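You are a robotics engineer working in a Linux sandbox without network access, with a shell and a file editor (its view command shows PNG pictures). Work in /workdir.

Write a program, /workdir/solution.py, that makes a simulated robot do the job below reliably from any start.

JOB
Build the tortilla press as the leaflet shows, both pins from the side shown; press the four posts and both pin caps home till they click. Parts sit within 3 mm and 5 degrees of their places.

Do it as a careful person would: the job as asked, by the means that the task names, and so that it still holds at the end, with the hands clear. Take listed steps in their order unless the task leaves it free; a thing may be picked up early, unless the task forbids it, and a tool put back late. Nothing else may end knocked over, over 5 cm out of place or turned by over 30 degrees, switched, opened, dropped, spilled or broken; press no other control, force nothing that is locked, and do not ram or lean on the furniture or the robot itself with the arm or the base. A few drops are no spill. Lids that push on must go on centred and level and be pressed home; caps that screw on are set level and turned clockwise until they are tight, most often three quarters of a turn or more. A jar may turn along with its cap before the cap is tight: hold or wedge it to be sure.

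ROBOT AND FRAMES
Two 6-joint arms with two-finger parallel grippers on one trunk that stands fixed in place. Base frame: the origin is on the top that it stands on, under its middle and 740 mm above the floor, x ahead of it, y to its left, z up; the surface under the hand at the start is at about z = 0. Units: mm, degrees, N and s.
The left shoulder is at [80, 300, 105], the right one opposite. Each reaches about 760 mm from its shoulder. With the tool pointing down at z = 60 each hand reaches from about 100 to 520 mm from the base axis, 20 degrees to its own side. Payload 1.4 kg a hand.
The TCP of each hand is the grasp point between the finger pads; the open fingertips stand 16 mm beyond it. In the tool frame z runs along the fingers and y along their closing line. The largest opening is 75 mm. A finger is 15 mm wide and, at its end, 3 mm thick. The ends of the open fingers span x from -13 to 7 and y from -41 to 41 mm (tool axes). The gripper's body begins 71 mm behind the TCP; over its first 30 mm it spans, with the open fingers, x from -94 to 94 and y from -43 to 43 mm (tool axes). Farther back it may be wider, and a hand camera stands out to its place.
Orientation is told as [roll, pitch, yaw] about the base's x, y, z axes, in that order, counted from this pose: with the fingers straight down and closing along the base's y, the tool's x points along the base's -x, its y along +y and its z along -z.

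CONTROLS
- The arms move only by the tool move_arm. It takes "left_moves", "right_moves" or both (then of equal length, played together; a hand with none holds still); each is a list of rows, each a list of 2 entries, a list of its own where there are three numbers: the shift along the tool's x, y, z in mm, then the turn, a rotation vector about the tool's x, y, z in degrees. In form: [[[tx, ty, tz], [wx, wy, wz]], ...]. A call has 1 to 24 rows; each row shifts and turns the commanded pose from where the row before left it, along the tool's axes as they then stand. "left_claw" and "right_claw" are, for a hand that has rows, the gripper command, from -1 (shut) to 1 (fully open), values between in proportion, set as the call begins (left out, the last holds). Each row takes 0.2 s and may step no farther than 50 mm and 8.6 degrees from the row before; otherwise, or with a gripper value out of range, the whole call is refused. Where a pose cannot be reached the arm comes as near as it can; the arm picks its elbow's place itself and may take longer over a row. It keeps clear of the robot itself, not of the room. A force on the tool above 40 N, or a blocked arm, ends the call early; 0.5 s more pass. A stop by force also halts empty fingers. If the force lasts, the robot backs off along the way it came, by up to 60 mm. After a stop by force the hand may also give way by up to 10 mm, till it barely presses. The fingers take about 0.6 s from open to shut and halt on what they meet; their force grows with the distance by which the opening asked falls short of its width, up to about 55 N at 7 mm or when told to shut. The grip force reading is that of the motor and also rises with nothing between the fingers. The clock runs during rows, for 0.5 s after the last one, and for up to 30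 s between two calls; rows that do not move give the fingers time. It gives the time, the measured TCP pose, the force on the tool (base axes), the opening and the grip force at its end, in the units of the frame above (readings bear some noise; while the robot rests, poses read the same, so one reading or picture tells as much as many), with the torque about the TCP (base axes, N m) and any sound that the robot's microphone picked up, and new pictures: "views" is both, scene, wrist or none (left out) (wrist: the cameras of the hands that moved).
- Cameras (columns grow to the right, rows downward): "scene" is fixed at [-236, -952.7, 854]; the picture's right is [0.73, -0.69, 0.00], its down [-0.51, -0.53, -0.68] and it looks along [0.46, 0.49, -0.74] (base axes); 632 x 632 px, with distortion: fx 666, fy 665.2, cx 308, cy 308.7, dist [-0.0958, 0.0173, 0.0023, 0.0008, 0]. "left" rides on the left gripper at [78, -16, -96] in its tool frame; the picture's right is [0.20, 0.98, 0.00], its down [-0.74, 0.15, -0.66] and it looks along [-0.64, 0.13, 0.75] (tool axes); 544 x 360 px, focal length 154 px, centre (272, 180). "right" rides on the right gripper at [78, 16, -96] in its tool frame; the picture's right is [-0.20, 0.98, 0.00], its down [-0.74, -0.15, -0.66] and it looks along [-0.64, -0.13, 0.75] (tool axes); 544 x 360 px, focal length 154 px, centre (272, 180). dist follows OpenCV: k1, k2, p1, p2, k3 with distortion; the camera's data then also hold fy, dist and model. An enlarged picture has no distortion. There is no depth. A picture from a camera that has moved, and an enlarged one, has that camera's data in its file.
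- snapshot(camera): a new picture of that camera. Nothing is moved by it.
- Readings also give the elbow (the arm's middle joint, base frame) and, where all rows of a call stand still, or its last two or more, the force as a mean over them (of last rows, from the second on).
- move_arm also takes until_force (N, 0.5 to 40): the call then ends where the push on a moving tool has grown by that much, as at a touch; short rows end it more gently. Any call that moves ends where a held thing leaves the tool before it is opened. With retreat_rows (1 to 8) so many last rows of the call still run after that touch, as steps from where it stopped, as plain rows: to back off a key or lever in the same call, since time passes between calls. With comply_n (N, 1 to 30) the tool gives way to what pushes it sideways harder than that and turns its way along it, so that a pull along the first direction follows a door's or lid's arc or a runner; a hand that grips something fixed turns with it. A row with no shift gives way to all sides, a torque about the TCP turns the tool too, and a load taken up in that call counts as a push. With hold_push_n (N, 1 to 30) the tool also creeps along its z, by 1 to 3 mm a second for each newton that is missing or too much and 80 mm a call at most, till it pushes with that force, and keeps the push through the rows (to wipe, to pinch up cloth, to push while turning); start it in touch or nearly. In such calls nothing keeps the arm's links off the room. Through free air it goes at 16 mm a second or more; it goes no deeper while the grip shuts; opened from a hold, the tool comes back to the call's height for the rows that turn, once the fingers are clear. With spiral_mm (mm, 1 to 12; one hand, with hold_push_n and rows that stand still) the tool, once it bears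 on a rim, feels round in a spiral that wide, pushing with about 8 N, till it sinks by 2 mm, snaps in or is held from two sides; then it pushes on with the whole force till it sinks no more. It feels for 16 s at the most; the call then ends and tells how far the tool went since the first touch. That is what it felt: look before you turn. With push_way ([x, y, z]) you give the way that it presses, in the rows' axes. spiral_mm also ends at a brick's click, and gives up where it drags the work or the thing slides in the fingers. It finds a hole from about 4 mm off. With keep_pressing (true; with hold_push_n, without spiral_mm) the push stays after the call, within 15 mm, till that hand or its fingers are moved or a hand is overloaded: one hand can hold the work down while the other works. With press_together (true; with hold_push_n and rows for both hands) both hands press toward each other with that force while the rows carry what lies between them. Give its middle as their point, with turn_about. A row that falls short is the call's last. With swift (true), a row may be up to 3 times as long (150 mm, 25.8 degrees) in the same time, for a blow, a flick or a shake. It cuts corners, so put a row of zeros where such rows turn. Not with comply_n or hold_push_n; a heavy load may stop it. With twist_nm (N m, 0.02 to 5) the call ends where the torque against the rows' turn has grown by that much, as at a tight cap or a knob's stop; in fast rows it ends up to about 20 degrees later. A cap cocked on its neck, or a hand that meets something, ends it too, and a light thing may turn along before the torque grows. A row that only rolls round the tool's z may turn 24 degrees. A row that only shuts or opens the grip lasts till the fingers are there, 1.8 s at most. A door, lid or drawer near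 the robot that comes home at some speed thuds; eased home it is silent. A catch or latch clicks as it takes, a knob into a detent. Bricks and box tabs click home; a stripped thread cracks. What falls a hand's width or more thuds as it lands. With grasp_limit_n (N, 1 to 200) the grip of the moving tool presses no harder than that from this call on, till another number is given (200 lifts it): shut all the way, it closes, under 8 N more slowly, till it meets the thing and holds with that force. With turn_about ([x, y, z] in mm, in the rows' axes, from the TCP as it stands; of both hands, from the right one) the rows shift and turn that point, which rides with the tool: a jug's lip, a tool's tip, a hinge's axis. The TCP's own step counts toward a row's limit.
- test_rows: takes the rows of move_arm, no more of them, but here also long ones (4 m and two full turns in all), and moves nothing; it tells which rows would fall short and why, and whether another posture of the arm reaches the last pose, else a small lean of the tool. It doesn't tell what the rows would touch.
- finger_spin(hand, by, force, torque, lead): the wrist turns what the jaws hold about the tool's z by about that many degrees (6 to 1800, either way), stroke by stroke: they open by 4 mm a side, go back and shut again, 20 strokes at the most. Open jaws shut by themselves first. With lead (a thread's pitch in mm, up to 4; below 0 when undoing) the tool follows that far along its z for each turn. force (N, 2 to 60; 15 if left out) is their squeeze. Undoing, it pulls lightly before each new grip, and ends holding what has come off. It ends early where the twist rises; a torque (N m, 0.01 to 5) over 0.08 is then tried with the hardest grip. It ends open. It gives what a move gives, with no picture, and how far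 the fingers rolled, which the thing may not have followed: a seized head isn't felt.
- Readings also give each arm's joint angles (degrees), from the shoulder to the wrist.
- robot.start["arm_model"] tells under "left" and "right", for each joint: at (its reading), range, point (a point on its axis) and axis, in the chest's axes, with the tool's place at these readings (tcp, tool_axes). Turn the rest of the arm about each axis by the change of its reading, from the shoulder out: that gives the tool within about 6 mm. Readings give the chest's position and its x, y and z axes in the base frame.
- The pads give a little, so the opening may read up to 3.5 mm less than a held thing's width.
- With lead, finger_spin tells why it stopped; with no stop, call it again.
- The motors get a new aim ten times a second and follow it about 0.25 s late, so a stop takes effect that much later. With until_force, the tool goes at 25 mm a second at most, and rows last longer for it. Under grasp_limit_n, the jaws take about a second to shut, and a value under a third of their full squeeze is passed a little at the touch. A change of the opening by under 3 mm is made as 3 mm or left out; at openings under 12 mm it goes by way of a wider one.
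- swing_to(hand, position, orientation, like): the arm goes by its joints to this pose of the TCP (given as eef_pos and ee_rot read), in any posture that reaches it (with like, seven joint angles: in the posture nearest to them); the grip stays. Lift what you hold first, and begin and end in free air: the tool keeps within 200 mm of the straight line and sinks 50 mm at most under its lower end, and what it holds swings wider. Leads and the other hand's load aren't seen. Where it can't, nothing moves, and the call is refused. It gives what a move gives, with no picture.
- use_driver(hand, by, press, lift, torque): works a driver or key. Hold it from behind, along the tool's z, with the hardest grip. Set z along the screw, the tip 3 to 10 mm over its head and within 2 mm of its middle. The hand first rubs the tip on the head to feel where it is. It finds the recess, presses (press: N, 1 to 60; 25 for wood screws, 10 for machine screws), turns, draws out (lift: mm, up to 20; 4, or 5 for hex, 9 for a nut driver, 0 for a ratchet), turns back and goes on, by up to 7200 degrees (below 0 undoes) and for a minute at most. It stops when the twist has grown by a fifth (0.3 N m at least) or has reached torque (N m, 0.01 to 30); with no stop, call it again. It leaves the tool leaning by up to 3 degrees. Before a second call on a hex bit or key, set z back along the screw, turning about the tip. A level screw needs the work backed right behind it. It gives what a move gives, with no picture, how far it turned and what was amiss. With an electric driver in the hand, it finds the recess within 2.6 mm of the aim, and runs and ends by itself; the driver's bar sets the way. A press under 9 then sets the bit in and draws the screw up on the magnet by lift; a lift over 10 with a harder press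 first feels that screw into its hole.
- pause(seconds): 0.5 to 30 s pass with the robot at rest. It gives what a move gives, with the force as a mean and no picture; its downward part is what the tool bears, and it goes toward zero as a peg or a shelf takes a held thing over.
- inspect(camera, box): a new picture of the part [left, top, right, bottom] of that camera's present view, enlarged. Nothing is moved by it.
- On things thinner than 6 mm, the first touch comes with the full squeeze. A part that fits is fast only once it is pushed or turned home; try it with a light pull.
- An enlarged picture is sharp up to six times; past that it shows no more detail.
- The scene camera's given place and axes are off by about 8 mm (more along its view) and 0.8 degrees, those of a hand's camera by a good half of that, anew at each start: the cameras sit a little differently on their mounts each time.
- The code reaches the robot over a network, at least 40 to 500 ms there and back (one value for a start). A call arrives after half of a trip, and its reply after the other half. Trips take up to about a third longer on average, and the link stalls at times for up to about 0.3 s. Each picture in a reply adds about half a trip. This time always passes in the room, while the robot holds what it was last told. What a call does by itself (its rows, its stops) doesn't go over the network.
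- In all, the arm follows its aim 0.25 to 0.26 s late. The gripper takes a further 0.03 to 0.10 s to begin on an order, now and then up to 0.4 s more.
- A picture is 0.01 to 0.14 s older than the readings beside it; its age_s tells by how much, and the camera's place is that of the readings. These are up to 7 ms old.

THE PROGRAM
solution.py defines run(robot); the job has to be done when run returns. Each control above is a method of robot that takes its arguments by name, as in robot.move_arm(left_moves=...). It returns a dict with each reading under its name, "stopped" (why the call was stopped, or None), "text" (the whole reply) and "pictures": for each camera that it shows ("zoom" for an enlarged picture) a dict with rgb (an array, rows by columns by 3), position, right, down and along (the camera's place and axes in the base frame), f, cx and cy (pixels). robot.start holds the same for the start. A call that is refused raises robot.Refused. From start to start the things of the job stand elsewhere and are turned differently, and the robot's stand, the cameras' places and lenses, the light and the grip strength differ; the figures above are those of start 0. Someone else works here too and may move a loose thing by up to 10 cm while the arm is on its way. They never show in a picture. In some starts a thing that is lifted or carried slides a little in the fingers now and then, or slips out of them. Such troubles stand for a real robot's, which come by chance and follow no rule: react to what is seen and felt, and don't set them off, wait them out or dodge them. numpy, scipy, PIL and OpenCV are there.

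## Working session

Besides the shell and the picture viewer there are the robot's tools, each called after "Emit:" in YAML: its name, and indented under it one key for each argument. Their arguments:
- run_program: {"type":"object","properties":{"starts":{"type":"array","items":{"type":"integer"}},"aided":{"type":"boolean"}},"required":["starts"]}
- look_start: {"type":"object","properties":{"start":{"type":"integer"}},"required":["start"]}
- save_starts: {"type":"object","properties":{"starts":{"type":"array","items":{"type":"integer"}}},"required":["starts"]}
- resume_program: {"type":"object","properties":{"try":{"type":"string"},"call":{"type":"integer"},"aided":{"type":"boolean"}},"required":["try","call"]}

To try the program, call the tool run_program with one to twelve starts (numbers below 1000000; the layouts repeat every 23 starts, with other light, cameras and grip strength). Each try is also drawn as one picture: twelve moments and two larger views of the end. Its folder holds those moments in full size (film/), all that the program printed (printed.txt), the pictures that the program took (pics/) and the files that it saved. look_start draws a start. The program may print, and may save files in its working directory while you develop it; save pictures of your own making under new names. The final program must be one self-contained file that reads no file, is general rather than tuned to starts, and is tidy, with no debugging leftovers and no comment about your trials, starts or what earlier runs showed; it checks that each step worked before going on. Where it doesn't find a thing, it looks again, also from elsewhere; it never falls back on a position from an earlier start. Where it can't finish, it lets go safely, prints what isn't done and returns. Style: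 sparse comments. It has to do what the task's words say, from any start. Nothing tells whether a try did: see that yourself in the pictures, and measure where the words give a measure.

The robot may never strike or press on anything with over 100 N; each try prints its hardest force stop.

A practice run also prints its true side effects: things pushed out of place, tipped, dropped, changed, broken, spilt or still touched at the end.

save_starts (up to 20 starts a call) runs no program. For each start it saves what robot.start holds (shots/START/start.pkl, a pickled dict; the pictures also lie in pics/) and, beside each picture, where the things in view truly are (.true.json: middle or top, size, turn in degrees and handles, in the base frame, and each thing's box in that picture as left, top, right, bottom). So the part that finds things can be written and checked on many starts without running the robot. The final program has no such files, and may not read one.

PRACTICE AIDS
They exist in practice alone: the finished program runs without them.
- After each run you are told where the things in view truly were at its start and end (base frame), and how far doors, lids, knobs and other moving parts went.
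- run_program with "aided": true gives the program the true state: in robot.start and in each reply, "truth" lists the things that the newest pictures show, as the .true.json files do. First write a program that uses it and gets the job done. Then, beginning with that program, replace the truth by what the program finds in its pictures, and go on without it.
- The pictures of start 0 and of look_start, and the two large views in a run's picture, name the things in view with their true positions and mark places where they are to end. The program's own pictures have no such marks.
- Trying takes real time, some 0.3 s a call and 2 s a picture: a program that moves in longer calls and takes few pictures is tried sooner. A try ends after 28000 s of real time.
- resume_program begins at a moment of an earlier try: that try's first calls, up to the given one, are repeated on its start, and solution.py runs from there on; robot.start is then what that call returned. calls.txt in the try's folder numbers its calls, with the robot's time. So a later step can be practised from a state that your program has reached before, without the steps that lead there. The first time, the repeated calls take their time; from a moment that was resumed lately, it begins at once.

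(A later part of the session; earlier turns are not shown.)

```bash
cd /workdir; wc -l src/*.py; ls runs | tail -12; tail -5 /tmp/mem.txt; for s in 48 49 59 61; do tail -2 runs/025_start$s/log.txt; done
```

```text
    67 src/a_geom.py
    49 src/b_kin.py
   236 src/c_shapes.py
   231 src/d_vision.py
   214 src/e_arm.py
   352 src/f_cell.py
   373 src/g_find.py
   150 src/h_plan.py
   460 src/i_job.py
    15 src/j_run.py
  2147 total
020_start13
021_start13
022_start28
022_start35
023_start36
024_start37
024_start38
024_start39
025_start48
025_start49
025_start59
025_start61
Mem:            3984         814        3121          13         275        3170
Mem:            3984         818        3122          13         269        3165
Mem:            3984         818        3121          13         271        3166
Mem:            3984         820        3122          13         268        3164
Mem:            3984         819        3121          13         270        3165
[211] checkpoint fit_post
[211] END 853s cpu 60s MB 548
[590]    mv l 11 t 1055.2 [194.2, 491.1, 192.5] F [-1.4, -2.2, -2.8] gap 28.8   
[590] END 2810s cpu 111s MB 489
[557]    mv r 17 t 895.0 [140.3, -520.6, 189.1] F [0.8, -1.2, 2.1] gap 0.0   
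[557] END 2421s cpu 111s MB 343
[604]    mv l 16 t 1042.1 [192.9, 490.4, 190.3] F [1.7, 1.7, 2.3] gap 28.8   
[604] END 3168s cpu 110s MB 345
```

```bash
cd /workdir; cat src/a_geom.py src/b_kin.py src/c_shapes.py
```

```text
from collections import namedtuple
from functools import lru_cache

import cv2
import numpy as np
from scipy.spatial import ConvexHull
from scipy.spatial.transform import Rotation

X, Y, Z = np.eye(3)
DOWN = np.diag([-1.0, 1.0, -1.0])


def unit(v):
    v = np.asarray(v, float)
    return v / max(np.linalg.norm(v), 1e-12)


def rot(vec_deg):
    return cv2.Rodrigues(np.radians(np.asarray(vec_deg, float)))[0]


def rotvec(R):
    return Rotation.from_matrix(R).as_rotvec(degrees=True)


def pose(R=None, p=(0, 0, 0)):
    T = np.eye(4)
    if R is not None:
        T[:3, :3] = R
    T[:3, 3] = p
    return T


def shift(x=0.0, y=0.0, z=0.0):
    return pose(None, (x, y, z))


def inv(T):
    return pose(T[:3, :3].T, -T[:3, :3].T @ T[:3, 3])


def apply(T, P):
    return np.asarray(P, float) @ T[:3, :3].T + T[:3, 3]


def flat(x, y, yaw, z=0.0):
    return pose(rot(Z * yaw), (x, y, z))


def about(point, turn):
    return shift(*point) @ pose(rot(turn)) @ shift(*np.negative(point))


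def heading(v):
    return np.degrees(np.arctan2(v[1], v[0]))


def wrap(a):
    return (a + 180.0) % 360.0 - 180.0


def apart(A, B):
    return np.linalg.norm(A[:3, 3] - B[:3, 3]), np.linalg.norm(rotvec(A[:3, :3].T @ B[:3, :3]))


def between(A, B, s):
    return pose(A[:3, :3] @ rot(s * rotvec(A[:3, :3].T @ B[:3, :3])), A[:3, 3] + s * (B[:3, 3] - A[:3, 3]))


class Chain:
    """Closed-form kinematics; joints are swing, shoulder, elbow, pitch, side tilt and roll."""
    LOW = np.array([-140.0, -70.0, 24.0, -87.0, -72.0, -117.0])
    HIGH = np.array([140.0, 115.0, 165.0, 87.0, 72.0, 117.0])

    def __init__(self, model, chest):
        P = np.array(model["point"]) + chest
        at, axes = model["at"], np.array(model["tool_axes"]).T
        self.foot = np.array([P[0, 0], P[0, 1], P[1, 2]])
        self.out = np.linalg.norm(P[1, :2] - P[0, :2])
        self.upper, self.fore = np.linalg.norm(P[3] - P[1]), np.linalg.norm(P[4] - P[3])
        self.bend = at[3] - np.degrees(np.arccos(unit(P[3] - P[1]) @ unit(P[4] - P[3])))
        roll = unit(model["axis"][6])
        wrist = P[6] + roll * ((P[5] - P[6]) @ roll)
        self.link = np.linalg.norm(wrist - P[4])
        self.wrist = axes.T @ (wrist - np.array(model["tcp"]) - chest)

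    def joints(self, T):
        """Takes one pose or many; one that is too far gives an elbow below its range."""
        w = T[..., :3, :3] @ self.wrist + T[..., :3, 3] - self.foot
        swing = np.arctan2(w[..., 1], w[..., 0])
        cos, sin = np.cos(swing)[..., None], np.sin(swing)[..., None]
        radial, across, up = cos * T[..., 0, :3] + sin * T[..., 1, :3], cos * T[..., 1, :3] - sin * T[..., 0, :3], T[..., 2, :3]
        pitch = np.arctan2(-radial[..., 2], -up[..., 2]) + np.pi
        r = np.hypot(w[..., 0], w[..., 1]) - self.out - self.link * np.sin(pitch)
        h = w[..., 2] - self.link * np.cos(pitch)
        c = (r * r + h * h - self.upper ** 2 - self.fore ** 2) / (2 * self.upper * self.fore)
        elbow = np.where(c < 1, np.arccos(np.clip(c, -1, 1)), 1 - c)
        shoulder = np.arctan2(r, h) - np.arctan2(self.fore * np.sin(elbow), self.upper + self.fore * np.cos(elbow))
        level = radial * np.cos(pitch)[..., None] - up * np.sin(pitch)[..., None]
        tilt, roll = np.arcsin(np.clip(across[..., 2], -1, 1)), np.arctan2(-level[..., 1], level[..., 0])
        q = np.degrees(np.stack([swing, shoulder, elbow, pitch - shoulder - elbow, tilt, roll], -1))
        return q + [0, 0, self.bend, -self.bend, 0, 0]

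    def slack(self, q):
        return np.minimum(q - self.LOW, self.HIGH - q).min(-1)

    def bones(self, q):
        swing, a, b, c = np.radians([q[0], q[1], q[1] + q[2] - self.bend, q[1] + q[2] + q[3]])
        radial = np.array([np.cos(swing), np.sin(swing), 0])
        steps = [self.foot + radial * self.out]
        steps += [n * (radial * np.sin(t) + Z * np.cos(t)) for n, t in ((self.upper, a), (self.fore, b), (self.link, c))]
        return np.cumsum(steps, axis=0)

    def tool(self, q):
        R = rot(Z * q[0]) @ rot(Y * (q[1] + q[2] + q[3])) @ rot(-X * q[4]) @ rot(Z * q[5])
        return pose(R, self.bones(q)[3] - R @ self.wrist)


class Shape:
    """Edges to be seen, and convex solids that hide things and stand in the way."""
    STEP = 0.7

    def __init__(self):
        self.edges = np.zeros((0, 13))
        self.solids, self.rods = [], []

    def add(self, P, D, n1, n2, weight):
        parts = [np.broadcast_to(v, P.shape) for v in (P, D, n1, n2)]
        self.edges = np.vstack([self.edges, np.hstack(parts + [np.full((len(P), 1), weight)])])

    def line(self, a, b, n1, n2, weight=1.0):
        a, b = np.array(a, float), np.array(b, float)
        s = np.arange(0.4, np.linalg.norm(b - a) - 0.3, self.STEP)
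        if weight:
            self.add(a + np.outer(s, unit(b - a)), unit(b - a), n1, n2, weight)
        return self

    def patch(self, x, y, z, length, width, weight=1.0):
        C = [(x + a * length / 2, y + b * width / 2, z) for a, b in ((1, 1), (-1, 1), (-1, -1), (1, -1))]
        for i in range(4):
            self.line(C[i - 1], C[i], Z, Z, weight)
        return self

    def ring(self, centre, normal, radius, rim=False, weight=1.0):
        radial = spokes(normal, int(2 * np.pi * radius / self.STEP))
        self.add(centre + radius * radial, np.cross(normal, radial), normal, radial if rim else normal, weight)
        return self

    def solid(self, corners):
        self.solids.append(Solid(corners))
        return self

    def box(self, lo, hi, under=0.0):
        ends = np.array([lo, hi], float)
        for k in range(3):
            i, j = (k + 1) % 3, (k + 2) % 3
            for si in (0, 1):
                for sj in (0, 1):
                    ab = ends.copy()
                    ab[:, i], ab[:, j] = ends[si, i], ends[sj, j]
                    n1, n2 = np.eye(3)[i] * (2 * si - 1), np.eye(3)[j] * (2 * sj - 1)
                    self.line(ab[0], ab[1], n1, n2, under if n1[2] + n2[2] < 0 else 1.0)
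        return self.solid(corners_of(lo, hi))

    def rod(self, a, b, ra, rb=None):
        a, b, rb = np.array(a, float), np.array(b, float), rb or ra
        self.rods.append((a, b, ra, rb))
        radial = spokes(unit(b - a), 12)
        return self.solid(np.vstack([a + ra * radial, b + rb * radial]))

    def joined(self, other, T):
        s, e = Shape(), other.edges
        turned = [e[:, k:k + 3] @ T[:3, :3].T for k in (3, 6, 9)]
        s.edges = np.vstack([self.edges, np.hstack([apply(T, e[:, :3])] + turned + [e[:, 12:]])])
        s.solids = self.solids + [Solid(apply(T, b.corners)) for b in other.solids]
        s.rods = self.rods + [(apply(T, a), apply(T, b), ra, rb) for a, b, ra, rb in other.rods]
        return s

    def corners(self):
        return np.vstack([s.corners for s in self.solids])

    def outline(self, eye):
        e = self.edges
        ray = eye - e[:, :3]
        ray /= np.linalg.norm(ray, axis=1, keepdims=True)
        f1, f2 = (ray * e[:, 6:9]).sum(1), (ray * e[:, 9:12]).sum(1)
        drawn = (e[:, 6:9] == e[:, 9:12]).all(1)
        keep = np.maximum(f1, f2) > np.where(drawn, 0.2, 0.0)
        weight = e[:, 12] * np.where(~drawn & (np.minimum(f1, f2) > 0), 0.6, 1.0)
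        P, D, W = [e[keep, :3]], [e[keep, 3:6]], [weight[keep]]
        for a, b, ra, rb in self.rods:
            axis, length = unit(b - a), np.linalg.norm(b - a)
            along = (eye - a) @ axis
            off = eye - a - along * axis
            c = (ra + (rb - ra) * along / length) / max(np.linalg.norm(off), 1e-6)
            s = np.arange(0.3, length, self.STEP)[:, None] / length
            for side in (-1, 1) if abs(c) < 0.95 else ():
                n = c * unit(off) + side * np.sqrt(1 - c * c) * np.cross(axis, unit(off))
                p, q = a + ra * n, b + rb * n
                P.append(p + s * (q - p))
                D.append(np.tile(unit(q - p), (len(s), 1)))
                W.append(np.ones(len(s)))
        return np.vstack(P), np.vstack(D), np.concatenate(W)


class Solid:
    def __init__(self, corners):
        self.corners = np.array(corners, float)
        planes = np.unique(ConvexHull(self.corners).equations.round(4), axis=0)
        self.normals, self.offsets = planes[:, :3], planes[:, 3]
        self.centre = self.corners.mean(0)
        self.radius = np.linalg.norm(self.corners - self.centre, axis=1).max()

    def distance(self, P):
        return (P @ self.normals.T + self.offsets).max(-1)

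    def hides(self, eye, P, margin):
        a = eye @ self.normals.T + self.offsets - margin
        slope = P @ self.normals.T + self.offsets - margin - a
        t = -a / np.where(np.abs(slope) < 1e-9, 1e-9, slope)
        enter, leave = np.where(slope <= -1e-9, t, 0).max(1), np.where(slope > -1e-9, t, 1).min(1)
        return np.maximum(enter, 0) < np.minimum(leave, 1)


def corners_of(lo, hi):
    return np.array([(x, y, z) for x in (lo[0], hi[0]) for y in (lo[1], hi[1]) for z in (lo[2], hi[2])], float)


def spokes(axis, n):
    u = unit(np.cross(axis, Z if abs(axis[2]) < 0.9 else X))
    t = np.arange(n)[:, None] * 2 * np.pi / n
    return np.cos(t) * u + np.sin(t) * np.cross(axis, u)


# Every part has the axes that it has in the built press: x from the red marks to the hinge, z up.
DECK, SOCKET_DEPTH, POST_Y = 26.8, 14.8, 23.7
HINGE_X, FULCRUM_X = 100.0, -104.0
BORE, PLATE = 4.6, 18.0
PIN_PLACES, CAP_PLACES = ((0.3, -41.7, 22.3), (-54.7, -41.7, 22.3)), ((53.4, 35, 17.5), (53.4, -25, 17.5))


def base_shape():
    s = Shape().box((-130, -81.7, 0), (130, 81.7, DECK))
    for side in (-1, 1):
        s.patch(HINGE_X, side * POST_Y, DECK, 24.8, 16.8, 2.0)
        s.patch(FULCRUM_X, side * POST_Y, DECK, 32.8, 16.8, 2.0)
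        s.patch(-107, side * 58, DECK + 0.5, 26, 32, 2.0)
    return s


def post_shape(width, height):
    w = width / 2
    s = Shape().box((-w, -8, 1.5), (w, 8, height), under=0.4)
    foot = corners_of((1.5 - w, -6.5, 0), (w - 1.5, 6.5, 0))[[0, 2, 6, 4]]
    for i in range(4):
        s.line(foot[i - 1], foot[i], -Z, unit(unit(foot[i - 1] + foot[i]) - Z))
    for side in (-1, 1):
        s.ring(np.array([0, 8 * side, height - 15]), side * Y, BORE, weight=2.0)
    return s.solid(np.vstack([foot, corners_of((-w, -8, 1.5), (w, 8, 1.5))[::2]]))


def lid_shape():
    s = Shape().box((-86.3, -79.8, 0), (86, 79.8, PLATE)).box((-70, -15, PLATE), (112, 15, 42))
    for side in (-1, 1):
        s.ring(np.array([HINGE_X, 15 * side, 30]), side * Y, BORE, weight=2.0)
    return s


def lever_shape():
    s = Shape().box((-120, -15, 0), (141, 15, 24))
    for side in (-1, 1):
        s.ring(np.array([FULCRUM_X, 15 * side, 12]), side * Y, BORE, weight=2.0)
    knob = 125 * X
    return s.rod(knob + 36 * Z, knob + 42 * Z, 14.4).ring(knob + 42 * Z, Z, 14.4, True).solid(beam(knob + 24 * Z, knob + 49 * Z, 8))


def pin_shape():
    s = Shape().rod(-8 * Y, 7.6 * Y, 8.9).rod(7.6 * Y, 79 * Y, 4).rod(79 * Y, 84 * Y, 4, 1.5)
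    return s.ring(-8 * Y, -Y, 8.8, True).ring(7.6 * Y, Y, 8.8, True).ring(84 * Y, Y, 1.5, True)


def cap_shape():
    s, radial = Shape().rod(-9 * Y, 7.6 * Y, 8.85).rod(7.6 * Y, 9 * Y, 8.85, 7.45), spokes(Y, 80)
    s.add(7.6 * Y + 8.85 * radial, np.cross(Y, radial), (radial + Y) / 2 ** 0.5, radial, 0.7)
    return s.ring(-9 * Y, -Y, 8.85, True).ring(9 * Y, Y, 7.45, True).ring(-9 * Y, -Y, 5.35, weight=0.5)


def rack_shape():
    s = Shape().box((-65, -55, 0), (65, 55, 20))
    for side in (-1, 1):
        s.patch(35, 30 * side, 20, 33.8, 17.8).patch(-35, 30 * side, 20, 25.8, 17.8)
    return s


def board_shape():
    s = Shape().box((-85, -62, 0), (85, 62, 8))
    for x, y, _ in PIN_PLACES:
        s.solid(corners_of((x - 9, y + 15, 8), (x + 9, y + 21, 20))).solid(corners_of((x - 9, y + 80, 8), (x + 9, y + 88, 20)))
    for x, y, _ in CAP_PLACES:
        s.solid(corners_of((x - 13, y - 6.5, 8), (x + 13, y + 6.5, 13)))
    return s


def crate_shape():
    return Shape().box((-173.5, -104, 0), (173.5, 104, 40))


def jar_shape():
    return Shape().rod(8 * Z, 64 * Z, 27).solid(beam(0 * Z, 8 * Z, 24)).rod(72 * Z, 81 * Z, 26).ring(81 * Z, Z, 25.5, True).ring(72 * Z, Z, 26).ring(6 * Z, Z, 26.5)


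def leaflet_shape():
    C = np.array([(-99, -210, 1), (-99, 210, 1), (56, 210, 265), (56, -210, 265)], float)
    s, front = Shape(), unit((-264, 0, 155))
    for i in range(4):
        s.line(C[i - 1], C[i], front, front)
    return s.solid(np.vstack([C, C * (1, 1, 0)]))


def beam(a, b, radius):
    radial = radius * spokes(unit(np.subtract(b, a)), 8)
    return np.vstack([a + radial, b + radial])


@lru_cache(maxsize=None)
def finger_shape(side):
    s, m, out = Shape(), np.array([1.0, side, 1.0]), side * Y
    back = m * [(5.5, 3, 15.7), (6.3, 7.2, -11.5), (7, 18.7, -40)]
    s.line(back[0], back[1], X, out).line(back[1], back[2], X, out).line(m * (5.5, 0, 15.7), back[0], X, Z, 4.0)
    s.line(m * (4, 0, 16), m * (-5.5, 0, 16), Z, -out, 2.0).line(m * (-5.5, 0, 16), m * (-34, 0.5, -20), unit(Z - X), -out)
    tip = [(6, 0, 16), (-6.5, 0, 16), (6, 3, 16), (-6.5, 3, 16)]
    knee = [(6.5, 0.5, -11.5), (-31, 0.5, -11.5), (6.5, 7.2, -11.5), (-31, 7.2, -11.5)]
    heel = [(8, 1, -44), (8, 21, -44), (-72, 1, -42), (-72, 20, -42)]
    return s.solid(m * (tip + knee)).solid(m * (knee + heel)).solid(m * corners_of((-92, 0, -60), (8, 24, -44)))


def gripper_shape(gap):
    s = Shape().joined(finger_shape(1), shift(0, gap / 2)).joined(finger_shape(-1), shift(0, -gap / 2))
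    return s.solid(corners_of((-94, -43, -76), (4, 43, -56))).solid(beam((-44, 0, -76), (-44, 0, -195), 32))


@lru_cache(maxsize=None)
def gripper_balls(gap, camera_y):
    """The gripper as balls (x, y, z, radius); those of the fingertips come first."""
    rows = []
    for z, back, thick in ((16, -6.5, 3), (9, -13, 4), (1, -20, 5.3), (-11, -31, 7.2), (-22, -45, 12), (-33, -60, 16), (-45, -92, 22), (-58, -92, 24)):
        for x in np.linspace(back, 6.5, int(np.ceil((6.5 - back) / 11)) + 1):
            rows += [(x, side * (gap / 2 + y), z, 0) for side in (-1, 1) for y in (0, thick)]
    rows += [(x, y, -68, 11) for x in np.linspace(-83, -7, 5) for y in np.linspace(-33, 33, 5)]
    rows += [(-44, 0, z, 31) for z in range(-90, -181, -22)] + [(-82, 0, -90, 18)]
    rows += [(x, camera_y * x / 78, -103, 7) for x in range(0, 70, 12)] + [(78, camera_y, -96, 18)]
    return np.array(rows, float)
```

```bash
cd /workdir; cat src/d_vision.py src/e_arm.py
```

```text
class Thing:
    def __init__(self, name="", shape=None, T=None):
        self.name, self.shape, self.T, self.covariance = name, shape, T, None


class View:
    """A picture, taken by a camera that sits at mount on its carrier."""
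    BINS, GAMMA = 12, 1.8
    TONES = np.float32([[0.33, 1.4, 0], [0.34, -1.4, 1.4], [0.33, 0, -1.4]])

    def __init__(self, picture, carrier, mount, screens=()):
        self.rgb, self.f = picture["rgb"], picture["f"]
        self.centre = np.array([picture["cx"], picture["cy"]]) - 0.5
        self.size = np.array(self.rgb.shape[1::-1])
        self.carrier, self.mount, self.screens = carrier, mount, list(screens)
        light = cv2.GaussianBlur((self.rgb.astype(np.float32) + 25) ** self.GAMMA, (0, 0), 0.8)
        self.slopes = [cv2.Scharr(light, cv2.CV_32F, *d, scale=1 / 32 / self.GAMMA) for d in ((1, 0), (0, 1))]
        self.light = light
        self.grain = max(0.006, 2.2 * float(np.median(np.linalg.norm(self.slopes[0][::3, ::3] / light[::3, ::3] @ self.TONES, axis=2))))
        self.distances = None

    @property
    def T(self):
        return self.carrier.T @ self.mount

    def pixels(self, C):
        return self.f * C[..., :2] / np.maximum(C[..., 2:], 1.0) + self.centre

    def project(self, P):
        return self.pixels(apply(inv(self.T), P))

    def inside(self, uv, border=2):
        return ((uv >= border) & (uv <= self.size - 1 - border)).all(-1)

    def hidden(self, P, screens):
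        out, eye = np.zeros(len(P), bool), self.T[:3, 3]
        for thing, margin in screens:
            back = inv(thing.T)
            e, Q = apply(back, eye), apply(back, P)
            rays = (Q - e) / np.linalg.norm(Q - e, axis=1, keepdims=True)
            for solid in thing.shape.solids:
                c = solid.centre - e
                near = ~out & (c @ c - np.maximum(rays @ c, 0) ** 2 < (solid.radius + 2 * abs(margin)) ** 2)
                if near.any() and solid.distance(e) > margin + 12:
                    out[near] = solid.hides(e, Q[near], margin)
        return out

    def shows(self, P, but=None):
        return self.inside(self.project(P)) & ~self.hidden(P, [(t, m) for t, m in self.screens if t is not but])

    def samples(self, thing, spacing=4.0, in_full=False):
        """Points, directions and weights of the thing's edges that show, or would if nothing cut them off."""
        rel = inv(self.T) @ thing.T
        P, D, W = thing.shape.outline(inv(rel)[:3, 3])
        C = apply(rel, P)
        uv = self.pixels(C)
        step = np.linalg.norm(self.pixels(apply(rel, P + Shape.STEP * D)) - uv, axis=1)
        step = np.where((self.inside(uv, 3) | in_full) & (C[:, 2] > 20), step, 0)
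        keep = np.flatnonzero(np.diff(np.cumsum(step) // spacing, prepend=0))
        screens = [(t, m) for t, m in self.screens if t is not thing and not in_full] + [(thing, -0.1)]
        keep = keep[~self.hidden(apply(thing.T, P[keep]), screens)]
        return P[keep], D[keep], W[keep]

    def edge_distances(self):
        """For each direction, how many half pixels every pixel is from an edge that runs that way."""
        if self.distances is None:
            gx, gy = (cv2.transform(g / self.light, self.TONES.T) for g in self.slopes)
            xx, yy, xy = (np.einsum("ijk,ijk->ij", a, b) for a, b in ((gx, gx), (gy, gy), (gx, gy)))
            size = np.sqrt(np.hypot(xx - yy, 2 * xy)) * 20 / self.grain
            angle = 0.5 * np.arctan2(cv2.blur(2 * xy, (3, 3)), cv2.blur(xx - yy, (3, 3)))
            edge = cv2.Canny(np.int16(size * np.cos(angle)), np.int16(size * np.sin(angle)), 35, 70, L2gradient=True) > 0
            turn = angle[edge] * self.BINS / np.pi + self.BINS / 2
            self.distances = np.ones((self.BINS, *edge.shape), np.uint8)
            for k, plane in enumerate(self.distances):
                plane[edge] = np.abs((turn - k + self.BINS / 2) % self.BINS - self.BINS / 2) > 1.15
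                plane[:] = np.minimum(2 * cv2.distanceTransform(plane, cv2.DIST_L2, 3) + 0.5, 255)
        return self.distances

    def agreement(self, samples, poses, tolerance):
        """How well the sampled edges meet the picture's, for each of many poses."""
        P, D, W = samples
        rel = np.float32(inv(self.T) @ poses)
        turn = rel[:, :3, :3].transpose(0, 2, 1)
        C = np.float32(P) @ turn + rel[:, None, :3, 3]
        uv = self.pixels(C)
        d = self.pixels(C + np.float32(D) @ turn) - uv
        k = np.rint(np.arctan2(d[..., 1], d[..., 0]) * self.BINS / np.pi).astype(int) % self.BINS
        at = np.clip(np.rint(uv), 0, self.size - 1).astype(int)
        gap = self.edge_distances()[k, at[..., 1], at[..., 0]] / np.float32(2 * tolerance)
        return np.where(self.inside(uv), 1 / (1 + gap ** 2), 0.25) @ W / max(W.sum(), 1e-9)

    def crossings(self, uv, normal, reach):
        """Offsets and strengths of the edges met along each normal."""
        s = np.arange(-reach - 1, reach + 2, dtype=np.float32)
        tangent = normal[:, ::-1] * (-1, 1)
        lines = [np.float32(uv[:, None] + s[:, None] * normal[:, None] + k * tangent[:, None]) for k in (-1.5, 0, 1.5)]
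        gx, gy, light = (sum(cv2.remap(m, at, None, cv2.INTER_LINEAR, None, cv2.BORDER_REPLICATE) for at in lines) for m in (*self.slopes, self.light))
        across, along = (gx * d[:, :1, None] + gy * d[:, 1:, None] for d in np.float32([normal, tangent]))
        g, contrast, skew = (np.linalg.norm(v @ self.TONES, axis=2) for v in (across, across / light, along / light))
        a, b, c = g[:, :-2], g[:, 1:-1], g[:, 2:]
        clean = np.maximum(contrast - 1.5 * skew - 0.3 * self.grain, 0)[:, 1:-1] * ((b > a) & (b >= c))
        offset = s[1:-1] + np.clip((c - a) / np.maximum(4 * b - 2 * a - 2 * c, 1e-9), -0.5, 0.5)
        return offset, clean ** 2 / (clean ** 2 + 0.035 * clean + self.grain ** 2)


def nudges(V):
    T = np.tile(np.eye(4), (len(V), 1, 1))
    T[:, :3, :3], T[:, :3, 3] = Rotation.from_rotvec(V[:, 3:], degrees=True).as_matrix(), V[:, :3]
    return T


def nudge(v):
    return pose(rot(v[3:]), v[:3])


def twist(T):
    return np.concatenate([T[:3, 3], rotvec(T[:3, :3])])


def adjoint(T):
    A = np.zeros((6, 6))
    A[:3, :3] = A[3:, 3:] = T[:3, :3]
    A[:3, 3:] = np.radians(np.cross(T[:3, 3], T[:3, :3].T).T)
    return A


def search(view, thing, spreads, count=1500):
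    """The best pose of the thing within the spreads, each a frame and six deviations in it."""
    samples = view.samples(thing)
    if len(samples[0]) < 8:
        return thing.T
    samples = [a[::1 + len(a) // 110] for a in samples]
    rng = np.random.default_rng(0)

    def poses(U):
        T = thing.T
        for i, (F, sigma) in enumerate(spreads):
            T = F @ nudges(U[:, 6 * i:6 * i + 6] @ root_of(sigma).T) @ inv(F) @ T
        return T

    U = rng.normal(size=(2 * count, 6 * len(spreads)))
    moved = [view.project(apply(T, samples[0])) - view.project(apply(thing.T, samples[0])) for T in poses(U[:20])]
    scatter = np.median(np.linalg.norm(moved, axis=2))
    U *= rng.uniform(0.2, 1.4, (len(U), 1))
    for scale in (0.4, 0.25, 0.14, 0.08, 0.04):
        score = view.agreement(samples, poses(U), max(1.5, 0.5 * scale * scatter)) - 0.004 * (U ** 2).sum(1)
        best = U[np.argsort(-score)[:30]]
        U = np.vstack([best, np.repeat(best, count // 30, 0) + scale * rng.normal(size=(count // 30 * 30, U.shape[1]))])
    return poses(best[:1])[0]


def root_of(sigma):
    return np.diag(np.asarray(sigma, float)) if np.ndim(sigma) == 1 else sigma


class Tie:
    """Holds b where it now is on a (None: in the room), within six deviations in the frame F."""

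    def __init__(self, a, b, F, sigma):
        self.a, self.b, self.stiffness = a or Thing(T=np.eye(4)), b, np.linalg.inv(root_of(sigma))
        self.on_a, self.on_b = inv(self.a.T) @ F, inv(b.T) @ F

    def strain(self):
        return self.stiffness @ twist(inv(self.a.T @ self.on_a) @ self.b.T @ self.on_b)

    def rows(self):
        a, b = (self.stiffness @ adjoint(inv(F)) for F in (self.on_a, self.on_b))
        return -self.strain(), [(self.a, -a), (self.b, b)]


def edge_rows(view, thing, samples, width):
    P, D, W = samples
    rel = inv(view.T) @ thing.T
    C = apply(rel, P)
    depth = np.maximum(C[:, 2], 10)
    uv = view.pixels(C)
    d = view.pixels(apply(rel, P + 0.1 * D)) - uv
    normal = d[:, ::-1] * (1, -1) / np.maximum(np.linalg.norm(d, axis=1, keepdims=True), 1e-9)
    width = np.hypot(width, 0.18 * view.f / depth)
    offset, strength = view.crossings(uv, normal, int(2.5 * np.median(width)) + 1)
    like = strength * np.exp(-0.5 * (offset / width[:, None]) ** 2)
    pick = like.argmax(1)[:, None]
    miss, like = np.take_along_axis(offset, pick, 1)[:, 0], like.max(1)
    trust = like / (like + 0.08)
    G = np.column_stack([normal, -(normal * C[:, :2]).sum(1) / depth]) * (view.f / depth)[:, None] @ rel[:3, :3]
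    scale = np.sqrt(W * trust * (0.3 + like)) / (2 * width)
    J = np.hstack([G, np.radians(np.cross(P, G))]) * scale[:, None]
    r = miss * scale
    # Outlines may all look a little too wide or too narrow, which must not be taken for distance.
    swell = 0.2 * view.f / depth * scale * np.sign(((uv - uv.mean(0)) * normal).sum(1))
    damp = (1 - (1 + swell @ swell) ** -0.5) / (swell @ swell + 1e-9)
    r, J = r - damp * swell * (swell @ r), J - damp * np.outer(swell, swell @ J)
    return r, [(thing, J), (view.carrier, -J @ adjoint(inv(thing.T) @ view.carrier.T))], trust * 1.08, miss


def fit(sights, free, ties, width=6.0):
    """Moves the free things till their edges meet the pictures'; gives each sight's share and count of edges met."""
    index = {id(t): 6 * i for i, t in enumerate(free)}
    widths = np.geomspace(width, 0.8, max(2, int(np.log2(width / 0.8) * 1.3) + 1))
    for stage, w in enumerate(widths):
        if stage % 2 == 0 or w == widths[-1]:
            samples = [view.samples(thing) for view, thing in sights]
        for _ in range(3):
            blocks, quality = [tie.rows() for tie in ties], []
            for (view, thing), s in zip(sights, samples):
                quality.append((0.0, 0))
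                if len(s[0]) >= 4:
                    r, terms, trust, _ = edge_rows(view, thing, s, w)
                    blocks.append((r, terms))
                    quality[-1] = (float(trust @ s[2] / s[2].sum()), int(trust.sum()))
            H, g = 1e-4 * np.eye(6 * len(free)), np.zeros(6 * len(free))
            for r, terms in blocks:
                J = np.zeros((len(r), len(g)))
                for t, part in terms:
                    if id(t) in index:
                        J[:, index[id(t)]:index[id(t)] + 6] += part
                H += J.T @ J
                g += J.T @ r
            for t, v in zip(free, np.linalg.solve(H, g).reshape(-1, 6)):
                t.T = t.T @ nudge(v)
    covariance = np.linalg.inv(H)
    for i, t in enumerate(free):
        t.covariance = covariance[6 * i:6 * i + 6, 6 * i:6 * i + 6]
    return quality


def camera_pose(picture):
    axes = np.column_stack([picture["right"], picture["down"], picture["along"]])
    return pose(Rotation.from_matrix(axes).as_matrix(), picture["position"])


class Trouble(Exception):
    """A step went wrong and may be tried again."""


class Arm:
    """Moves a hand in true poses; a filter learns from the pictures how these differ from the readings."""
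    LASTING = [1.5, 1.5, 1.5, 2.5, 2.5, 2.5, 10, 10, 3, 0.25, 0.3, 0.7, 0.8]
    PASSING = np.array([0.3, 0.25, 0.3, 0.4, 0.4, 0.4])
    PLAY = np.array([0.12, 0.03, 0.04, 0.1, 0.1, 0.1])
    STIFFNESS = np.array([6, 6, 6, 0.26, 0.24, 0.24])
    LIMB_BALLS = 15

    def __init__(self, cell, side):
        start = cell.robot.start
        self.cell, self.side, self.sign = cell, side, 1 if side == "left" else -1
        self.chain = Chain(start["arm_model"][side], np.array(start["chest position"]))
        self.errors = np.zeros(19)
        self.doubt = np.diag(np.concatenate([self.LASTING, self.PASSING]) ** 2)
        self.hand, self.limbs = Thing(side + " hand"), Thing(side + " arm", T=np.eye(4))
        self.held = self.grip = self.first_grip = self.width = self.q = self.gap = None
        self.take_readings(start)
        self.aim = self.read
        self.mount = inv(self.read) @ camera_pose(cell.picture(side))
        self.camera_y = -16 * self.sign

    def take_readings(self, reply):
        R = Rotation.from_euler("xyz", reply[self.side + "_ee_rot"], degrees=True).as_matrix() @ DOWN
        self.read = pose(R, reply[self.side + "_eef_pos"])
        self.force = np.array(reply[self.side + "_force"])
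        q, gap = self.chain.joints(self.read), reply[self.side + "_finger_gap"]
        travel = 0 if self.q is None else np.linalg.norm(q - self.q)
        if travel > 0.25:
            keep = np.concatenate([np.ones(13), np.exp(-travel / 120 - (self.PLAY / self.PASSING) ** 2 / 2)])
            self.errors *= keep
            self.doubt *= np.outer(keep, keep)
            self.doubt[13:, 13:] += np.diag((1 - keep[13:] ** 2) * self.PASSING ** 2)
        if self.gap is None or abs(gap - self.gap) > 0.15:
            self.gap, self.hand.shape = gap, gripper_shape(max(gap, 0))
        self.q = q
        self.set_hand(self.true_pose(q, self.errors))

    def set_hand(self, T):
        self.hand.T = T
        if self.held:
            self.held.T = T @ self.grip

    def joint_errors(self, q, errors):
        lever = np.cumsum((np.sin(np.radians(np.cumsum(q[1:4]) - [0, self.chain.bend, 0])) * [2.6, 2.5, 1.3])[::-1])[::-1]
        sideways = np.sin(np.radians(q[4])) * np.cos(np.radians(q[1:4].sum()))
        return errors[:6] + errors[13:] + np.concatenate([[0], errors[9:13] * [lever[0] - 3, lever[1] - 2, lever[2], sideways], [0]])

    def true_pose(self, q, errors):
        return shift(*errors[6:9]) @ self.chain.tool(q + self.joint_errors(q, errors))

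    def joints_for(self, T):
        true = self.chain.joints(shift(*-self.errors[6:9]) @ T)
        return true - self.joint_errors(true - self.errors[:6], self.errors)

    def rough_joints(self, T):
        return self.chain.joints(shift(*-self.errors[6:9]) @ T) - self.errors[:6]

    def sensitivity(self):
        back = inv(self.true_pose(self.q, self.errors))
        return np.column_stack([10 * twist(back @ self.true_pose(self.q, self.errors + 0.1 * d)) for d in np.eye(19)])

    def spread(self):
        J = self.sensitivity()
        return np.linalg.cholesky(J @ self.doubt @ J.T + 1e-4 * np.eye(6))

    def loosen(self, times):
        self.doubt[13:, 13:] += np.diag((times * self.PASSING) ** 2)

    def learn(self):
        """Takes in the hand's pose as just fitted."""
        J, seen = self.sensitivity(), self.hand.T
        if self.held:
            self.grip = inv(seen) @ self.held.T
            distance, angle = apart(inv(self.grip) @ Cell.PAD, inv(self.first_grip) @ Cell.PAD)
            if distance > 3.5 or angle > 4:
                self.first_grip = self.grip
        S = J @ self.doubt @ J.T + 1e-4 * np.eye(6)
        K = self.doubt @ J.T @ np.linalg.inv(S)
        for _ in range(2):
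            self.errors = self.errors + K @ twist(inv(self.true_pose(self.q, self.errors)) @ seen)
        self.doubt = self.doubt - K @ (S - self.hand.covariance) @ K.T
        self.loosen(0.1)
        self.set_hand(self.true_pose(self.q, self.errors))

    def bones(self, q):
        """Shoulder, elbow, the knee of the forearm, wrist, and the wrist's last motor."""
        q = q + self.errors[:6]
        b, swing = self.chain.bones(q) + self.errors[6:9], rot(Z * q[0])
        return b[0], b[1], b[1] - 55 * (swing @ rot(Y * q[1:3].sum()))[:, 0], b[2], b[3] - 45 * (swing @ rot(Y * q[1:4].sum()))[:, 0]

    def balls(self, T, gap, q):
        """Gripper and limbs as balls in the room."""
        own, (shoulder, elbow, knee, wrist, motor) = gripper_balls(int(round(gap)), self.camera_y), self.bones(q)
        centres = np.vstack([apply(T, own[:, :3]), np.linspace(shoulder, elbow, 8)[1:], np.linspace(knee, wrist, 7), motor])
        return centres, np.concatenate([own[:, 3], [42] * 6, [55, 52, 50], [45] * 5, [40]])

    def dress(self):
        shoulder, elbow, knee, wrist, motor = self.bones(self.q)
        s = self.limbs.shape = Shape().solid(beam(shoulder * (1, 1, 0), shoulder + 30 * Z, 54))
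        for a, b, radius in ((shoulder, elbow, 46), (elbow, knee, 50), (knee, wrist, 46), (wrist, motor, 44)):
            s.solid(beam(a - 36 * unit(b - a), b + 36 * unit(b - a), radius))
        s.solid(apply(self.hand.T, beam((-20, 0, -108), (98, self.camera_y * 1.2, -96), 16)))

    def rows_to(self, aims):
        rows = []
        for T in aims:
            step = twist(inv(self.aim) @ T)
            rows.append([step[:3].tolist(), step[3:].tolist()])
            self.aim = T
        return rows

    def send(self, aims, gap=None, touching=False, **options):
        """Runs through poses given as they are read."""
        if gap is not None:
            options[self.side + "_claw"] = float(np.clip(gap / 37.5 - 1, -1, 1))
        for i in range(0, len(aims), 24):
            reply = self.cell.move(**{self.side + "_moves": self.rows_to(aims[i:i + 24])}, **options)
            if reply["stopped"]:
                break
        self.keep_track(reply, touching)
        return reply

    def keep_track(self, reply, touching):
        """The commanded pose is not told; in free air the readings scatter about it."""
        distance, angle = apart(self.aim, self.read)
        if reply["stopped"] or "out of reach" in reply["text"] or not touching and (distance > 3.5 or angle > 1.5):
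            self.aim = self.read
        elif not touching:
            self.aim = between(self.aim, self.read, 0.2)

    def aim_for(self, T):
        q = self.joints_for(T)
        if self.chain.slack(q) < -3:
            raise Trouble(f"the {self.side} hand cannot reach its aim")
        return self.chain.tool(q)

    def pushing(self, T, point, force):
        """The aim that holds the soft joints in a pose while a point of the hand pushes with a force."""
        q, point = self.joints_for(T), apply(inv(T), point)
        levers = np.array([apply(self.chain.tool(q + d) - self.chain.tool(q - d), point) for d in np.eye(6)]) / np.radians(2000)
        return self.chain.tool(q + levers @ force / self.STIFFNESS)

    def lines(self, poses, pace):
        return self.steps(map(self.aim_for, poses), pace)

    def steps(self, ends, pace):
        aims = [self.aim]
        for end in ends:
            start, (distance, angle) = aims[-1], apart(aims[-1], end)
            aims += [between(start, end, s) for s in eased(max(distance / pace, angle / 6))]
        return aims[1:]

    def glide(self, T, pace=16, **options):
        return self.send(self.lines([T], pace), **options)

    def lift(self, height):
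        q = np.clip(self.joints_for(shift(0, 0, height) @ self.hand.T), Chain.LOW - 2, Chain.HIGH + 2)
        self.send(self.steps([self.chain.tool(q)], 14))

    def trace(self, poses, pace):
        return self.send(self.lines(poses, pace), touching=True)

    def arrive(self, T, back):
        """Always comes in from the same side, so that the lag of the joints repeats and is made up for."""
        around = 4 * unit(np.cross(Z, T[:3, 3] - self.chain.foot))
        if self.send(self.lines([shift(*(back + around)) @ T, shift(*0.3 * back) @ T, T], 12))["stopped"]:
            raise Trouble(f"the {self.side} hand was stopped")
        self.aim = self.read

    def settle(self, T, pace=16, within=2.5):
        for _ in range(3):
            if self.glide(T, pace)["stopped"]:
                raise Trouble(f"the {self.side} hand was stopped")
            if apart(self.hand.T, T)[0] < within:
                return
        if apart(self.hand.T, T)[0] > 5:
            raise Trouble(f"the {self.side} hand does not get to its aim")

    def wiggle(self, start, way, sides, rows, period=6):
        """Goes a way from a pose, circling by two sideways offsets that fade at the end."""
        k = np.arange(1, rows + 1)
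        size, turn = np.minimum(1, np.minimum(k / 2, (rows - k) / 3)), 2 * np.pi * k / period
        offsets = np.outer(k / rows, way) + np.outer(size * np.sin(turn), sides[0]) + np.outer(size * np.cos(turn), sides[1])
        return self.send([self.aim_for(shift(*d) @ start) for d in offsets], touching=True)

    def follow(self, path, gap=None):
        path = [self.chain.joints(self.aim), *path[1:]]
        dense = np.vstack([np.linspace(a, b, 2 + int(np.abs(b - a).max() / 2)) for a, b in zip(path, path[1:])])
        poses = [self.chain.tool(q) for q in dense]
        pace = 32 if self.held else 44
        effort = [max(*np.divide(apart(A, B), (pace, 7.8)), np.abs(b - a).max() / 12) for A, B, a, b in zip(poses, poses[1:], dense, dense[1:])]
        length = np.concatenate([[0], np.cumsum(np.add(effort, 1e-6))])
        at = length[-1] * eased(length[-1])
        return self.send([self.chain.tool(q) for q in np.column_stack([np.interp(at, length, j) for j in dense.T])], gap)

    def set_gap(self, gap):
        self.send([self.aim] * 2, gap, touching=True)


def eased(length):
    """Fractions of a way that is so many full steps long, starting and ending gently."""
    n = 1
    while True:
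        k = np.arange(n)
        steps = np.minimum(1, np.minimum(0.5 * (k + 1), 0.3 * (n - k)))
        if steps.sum() >= length:
            return np.cumsum(steps) / steps.sum()
        n += 1
```

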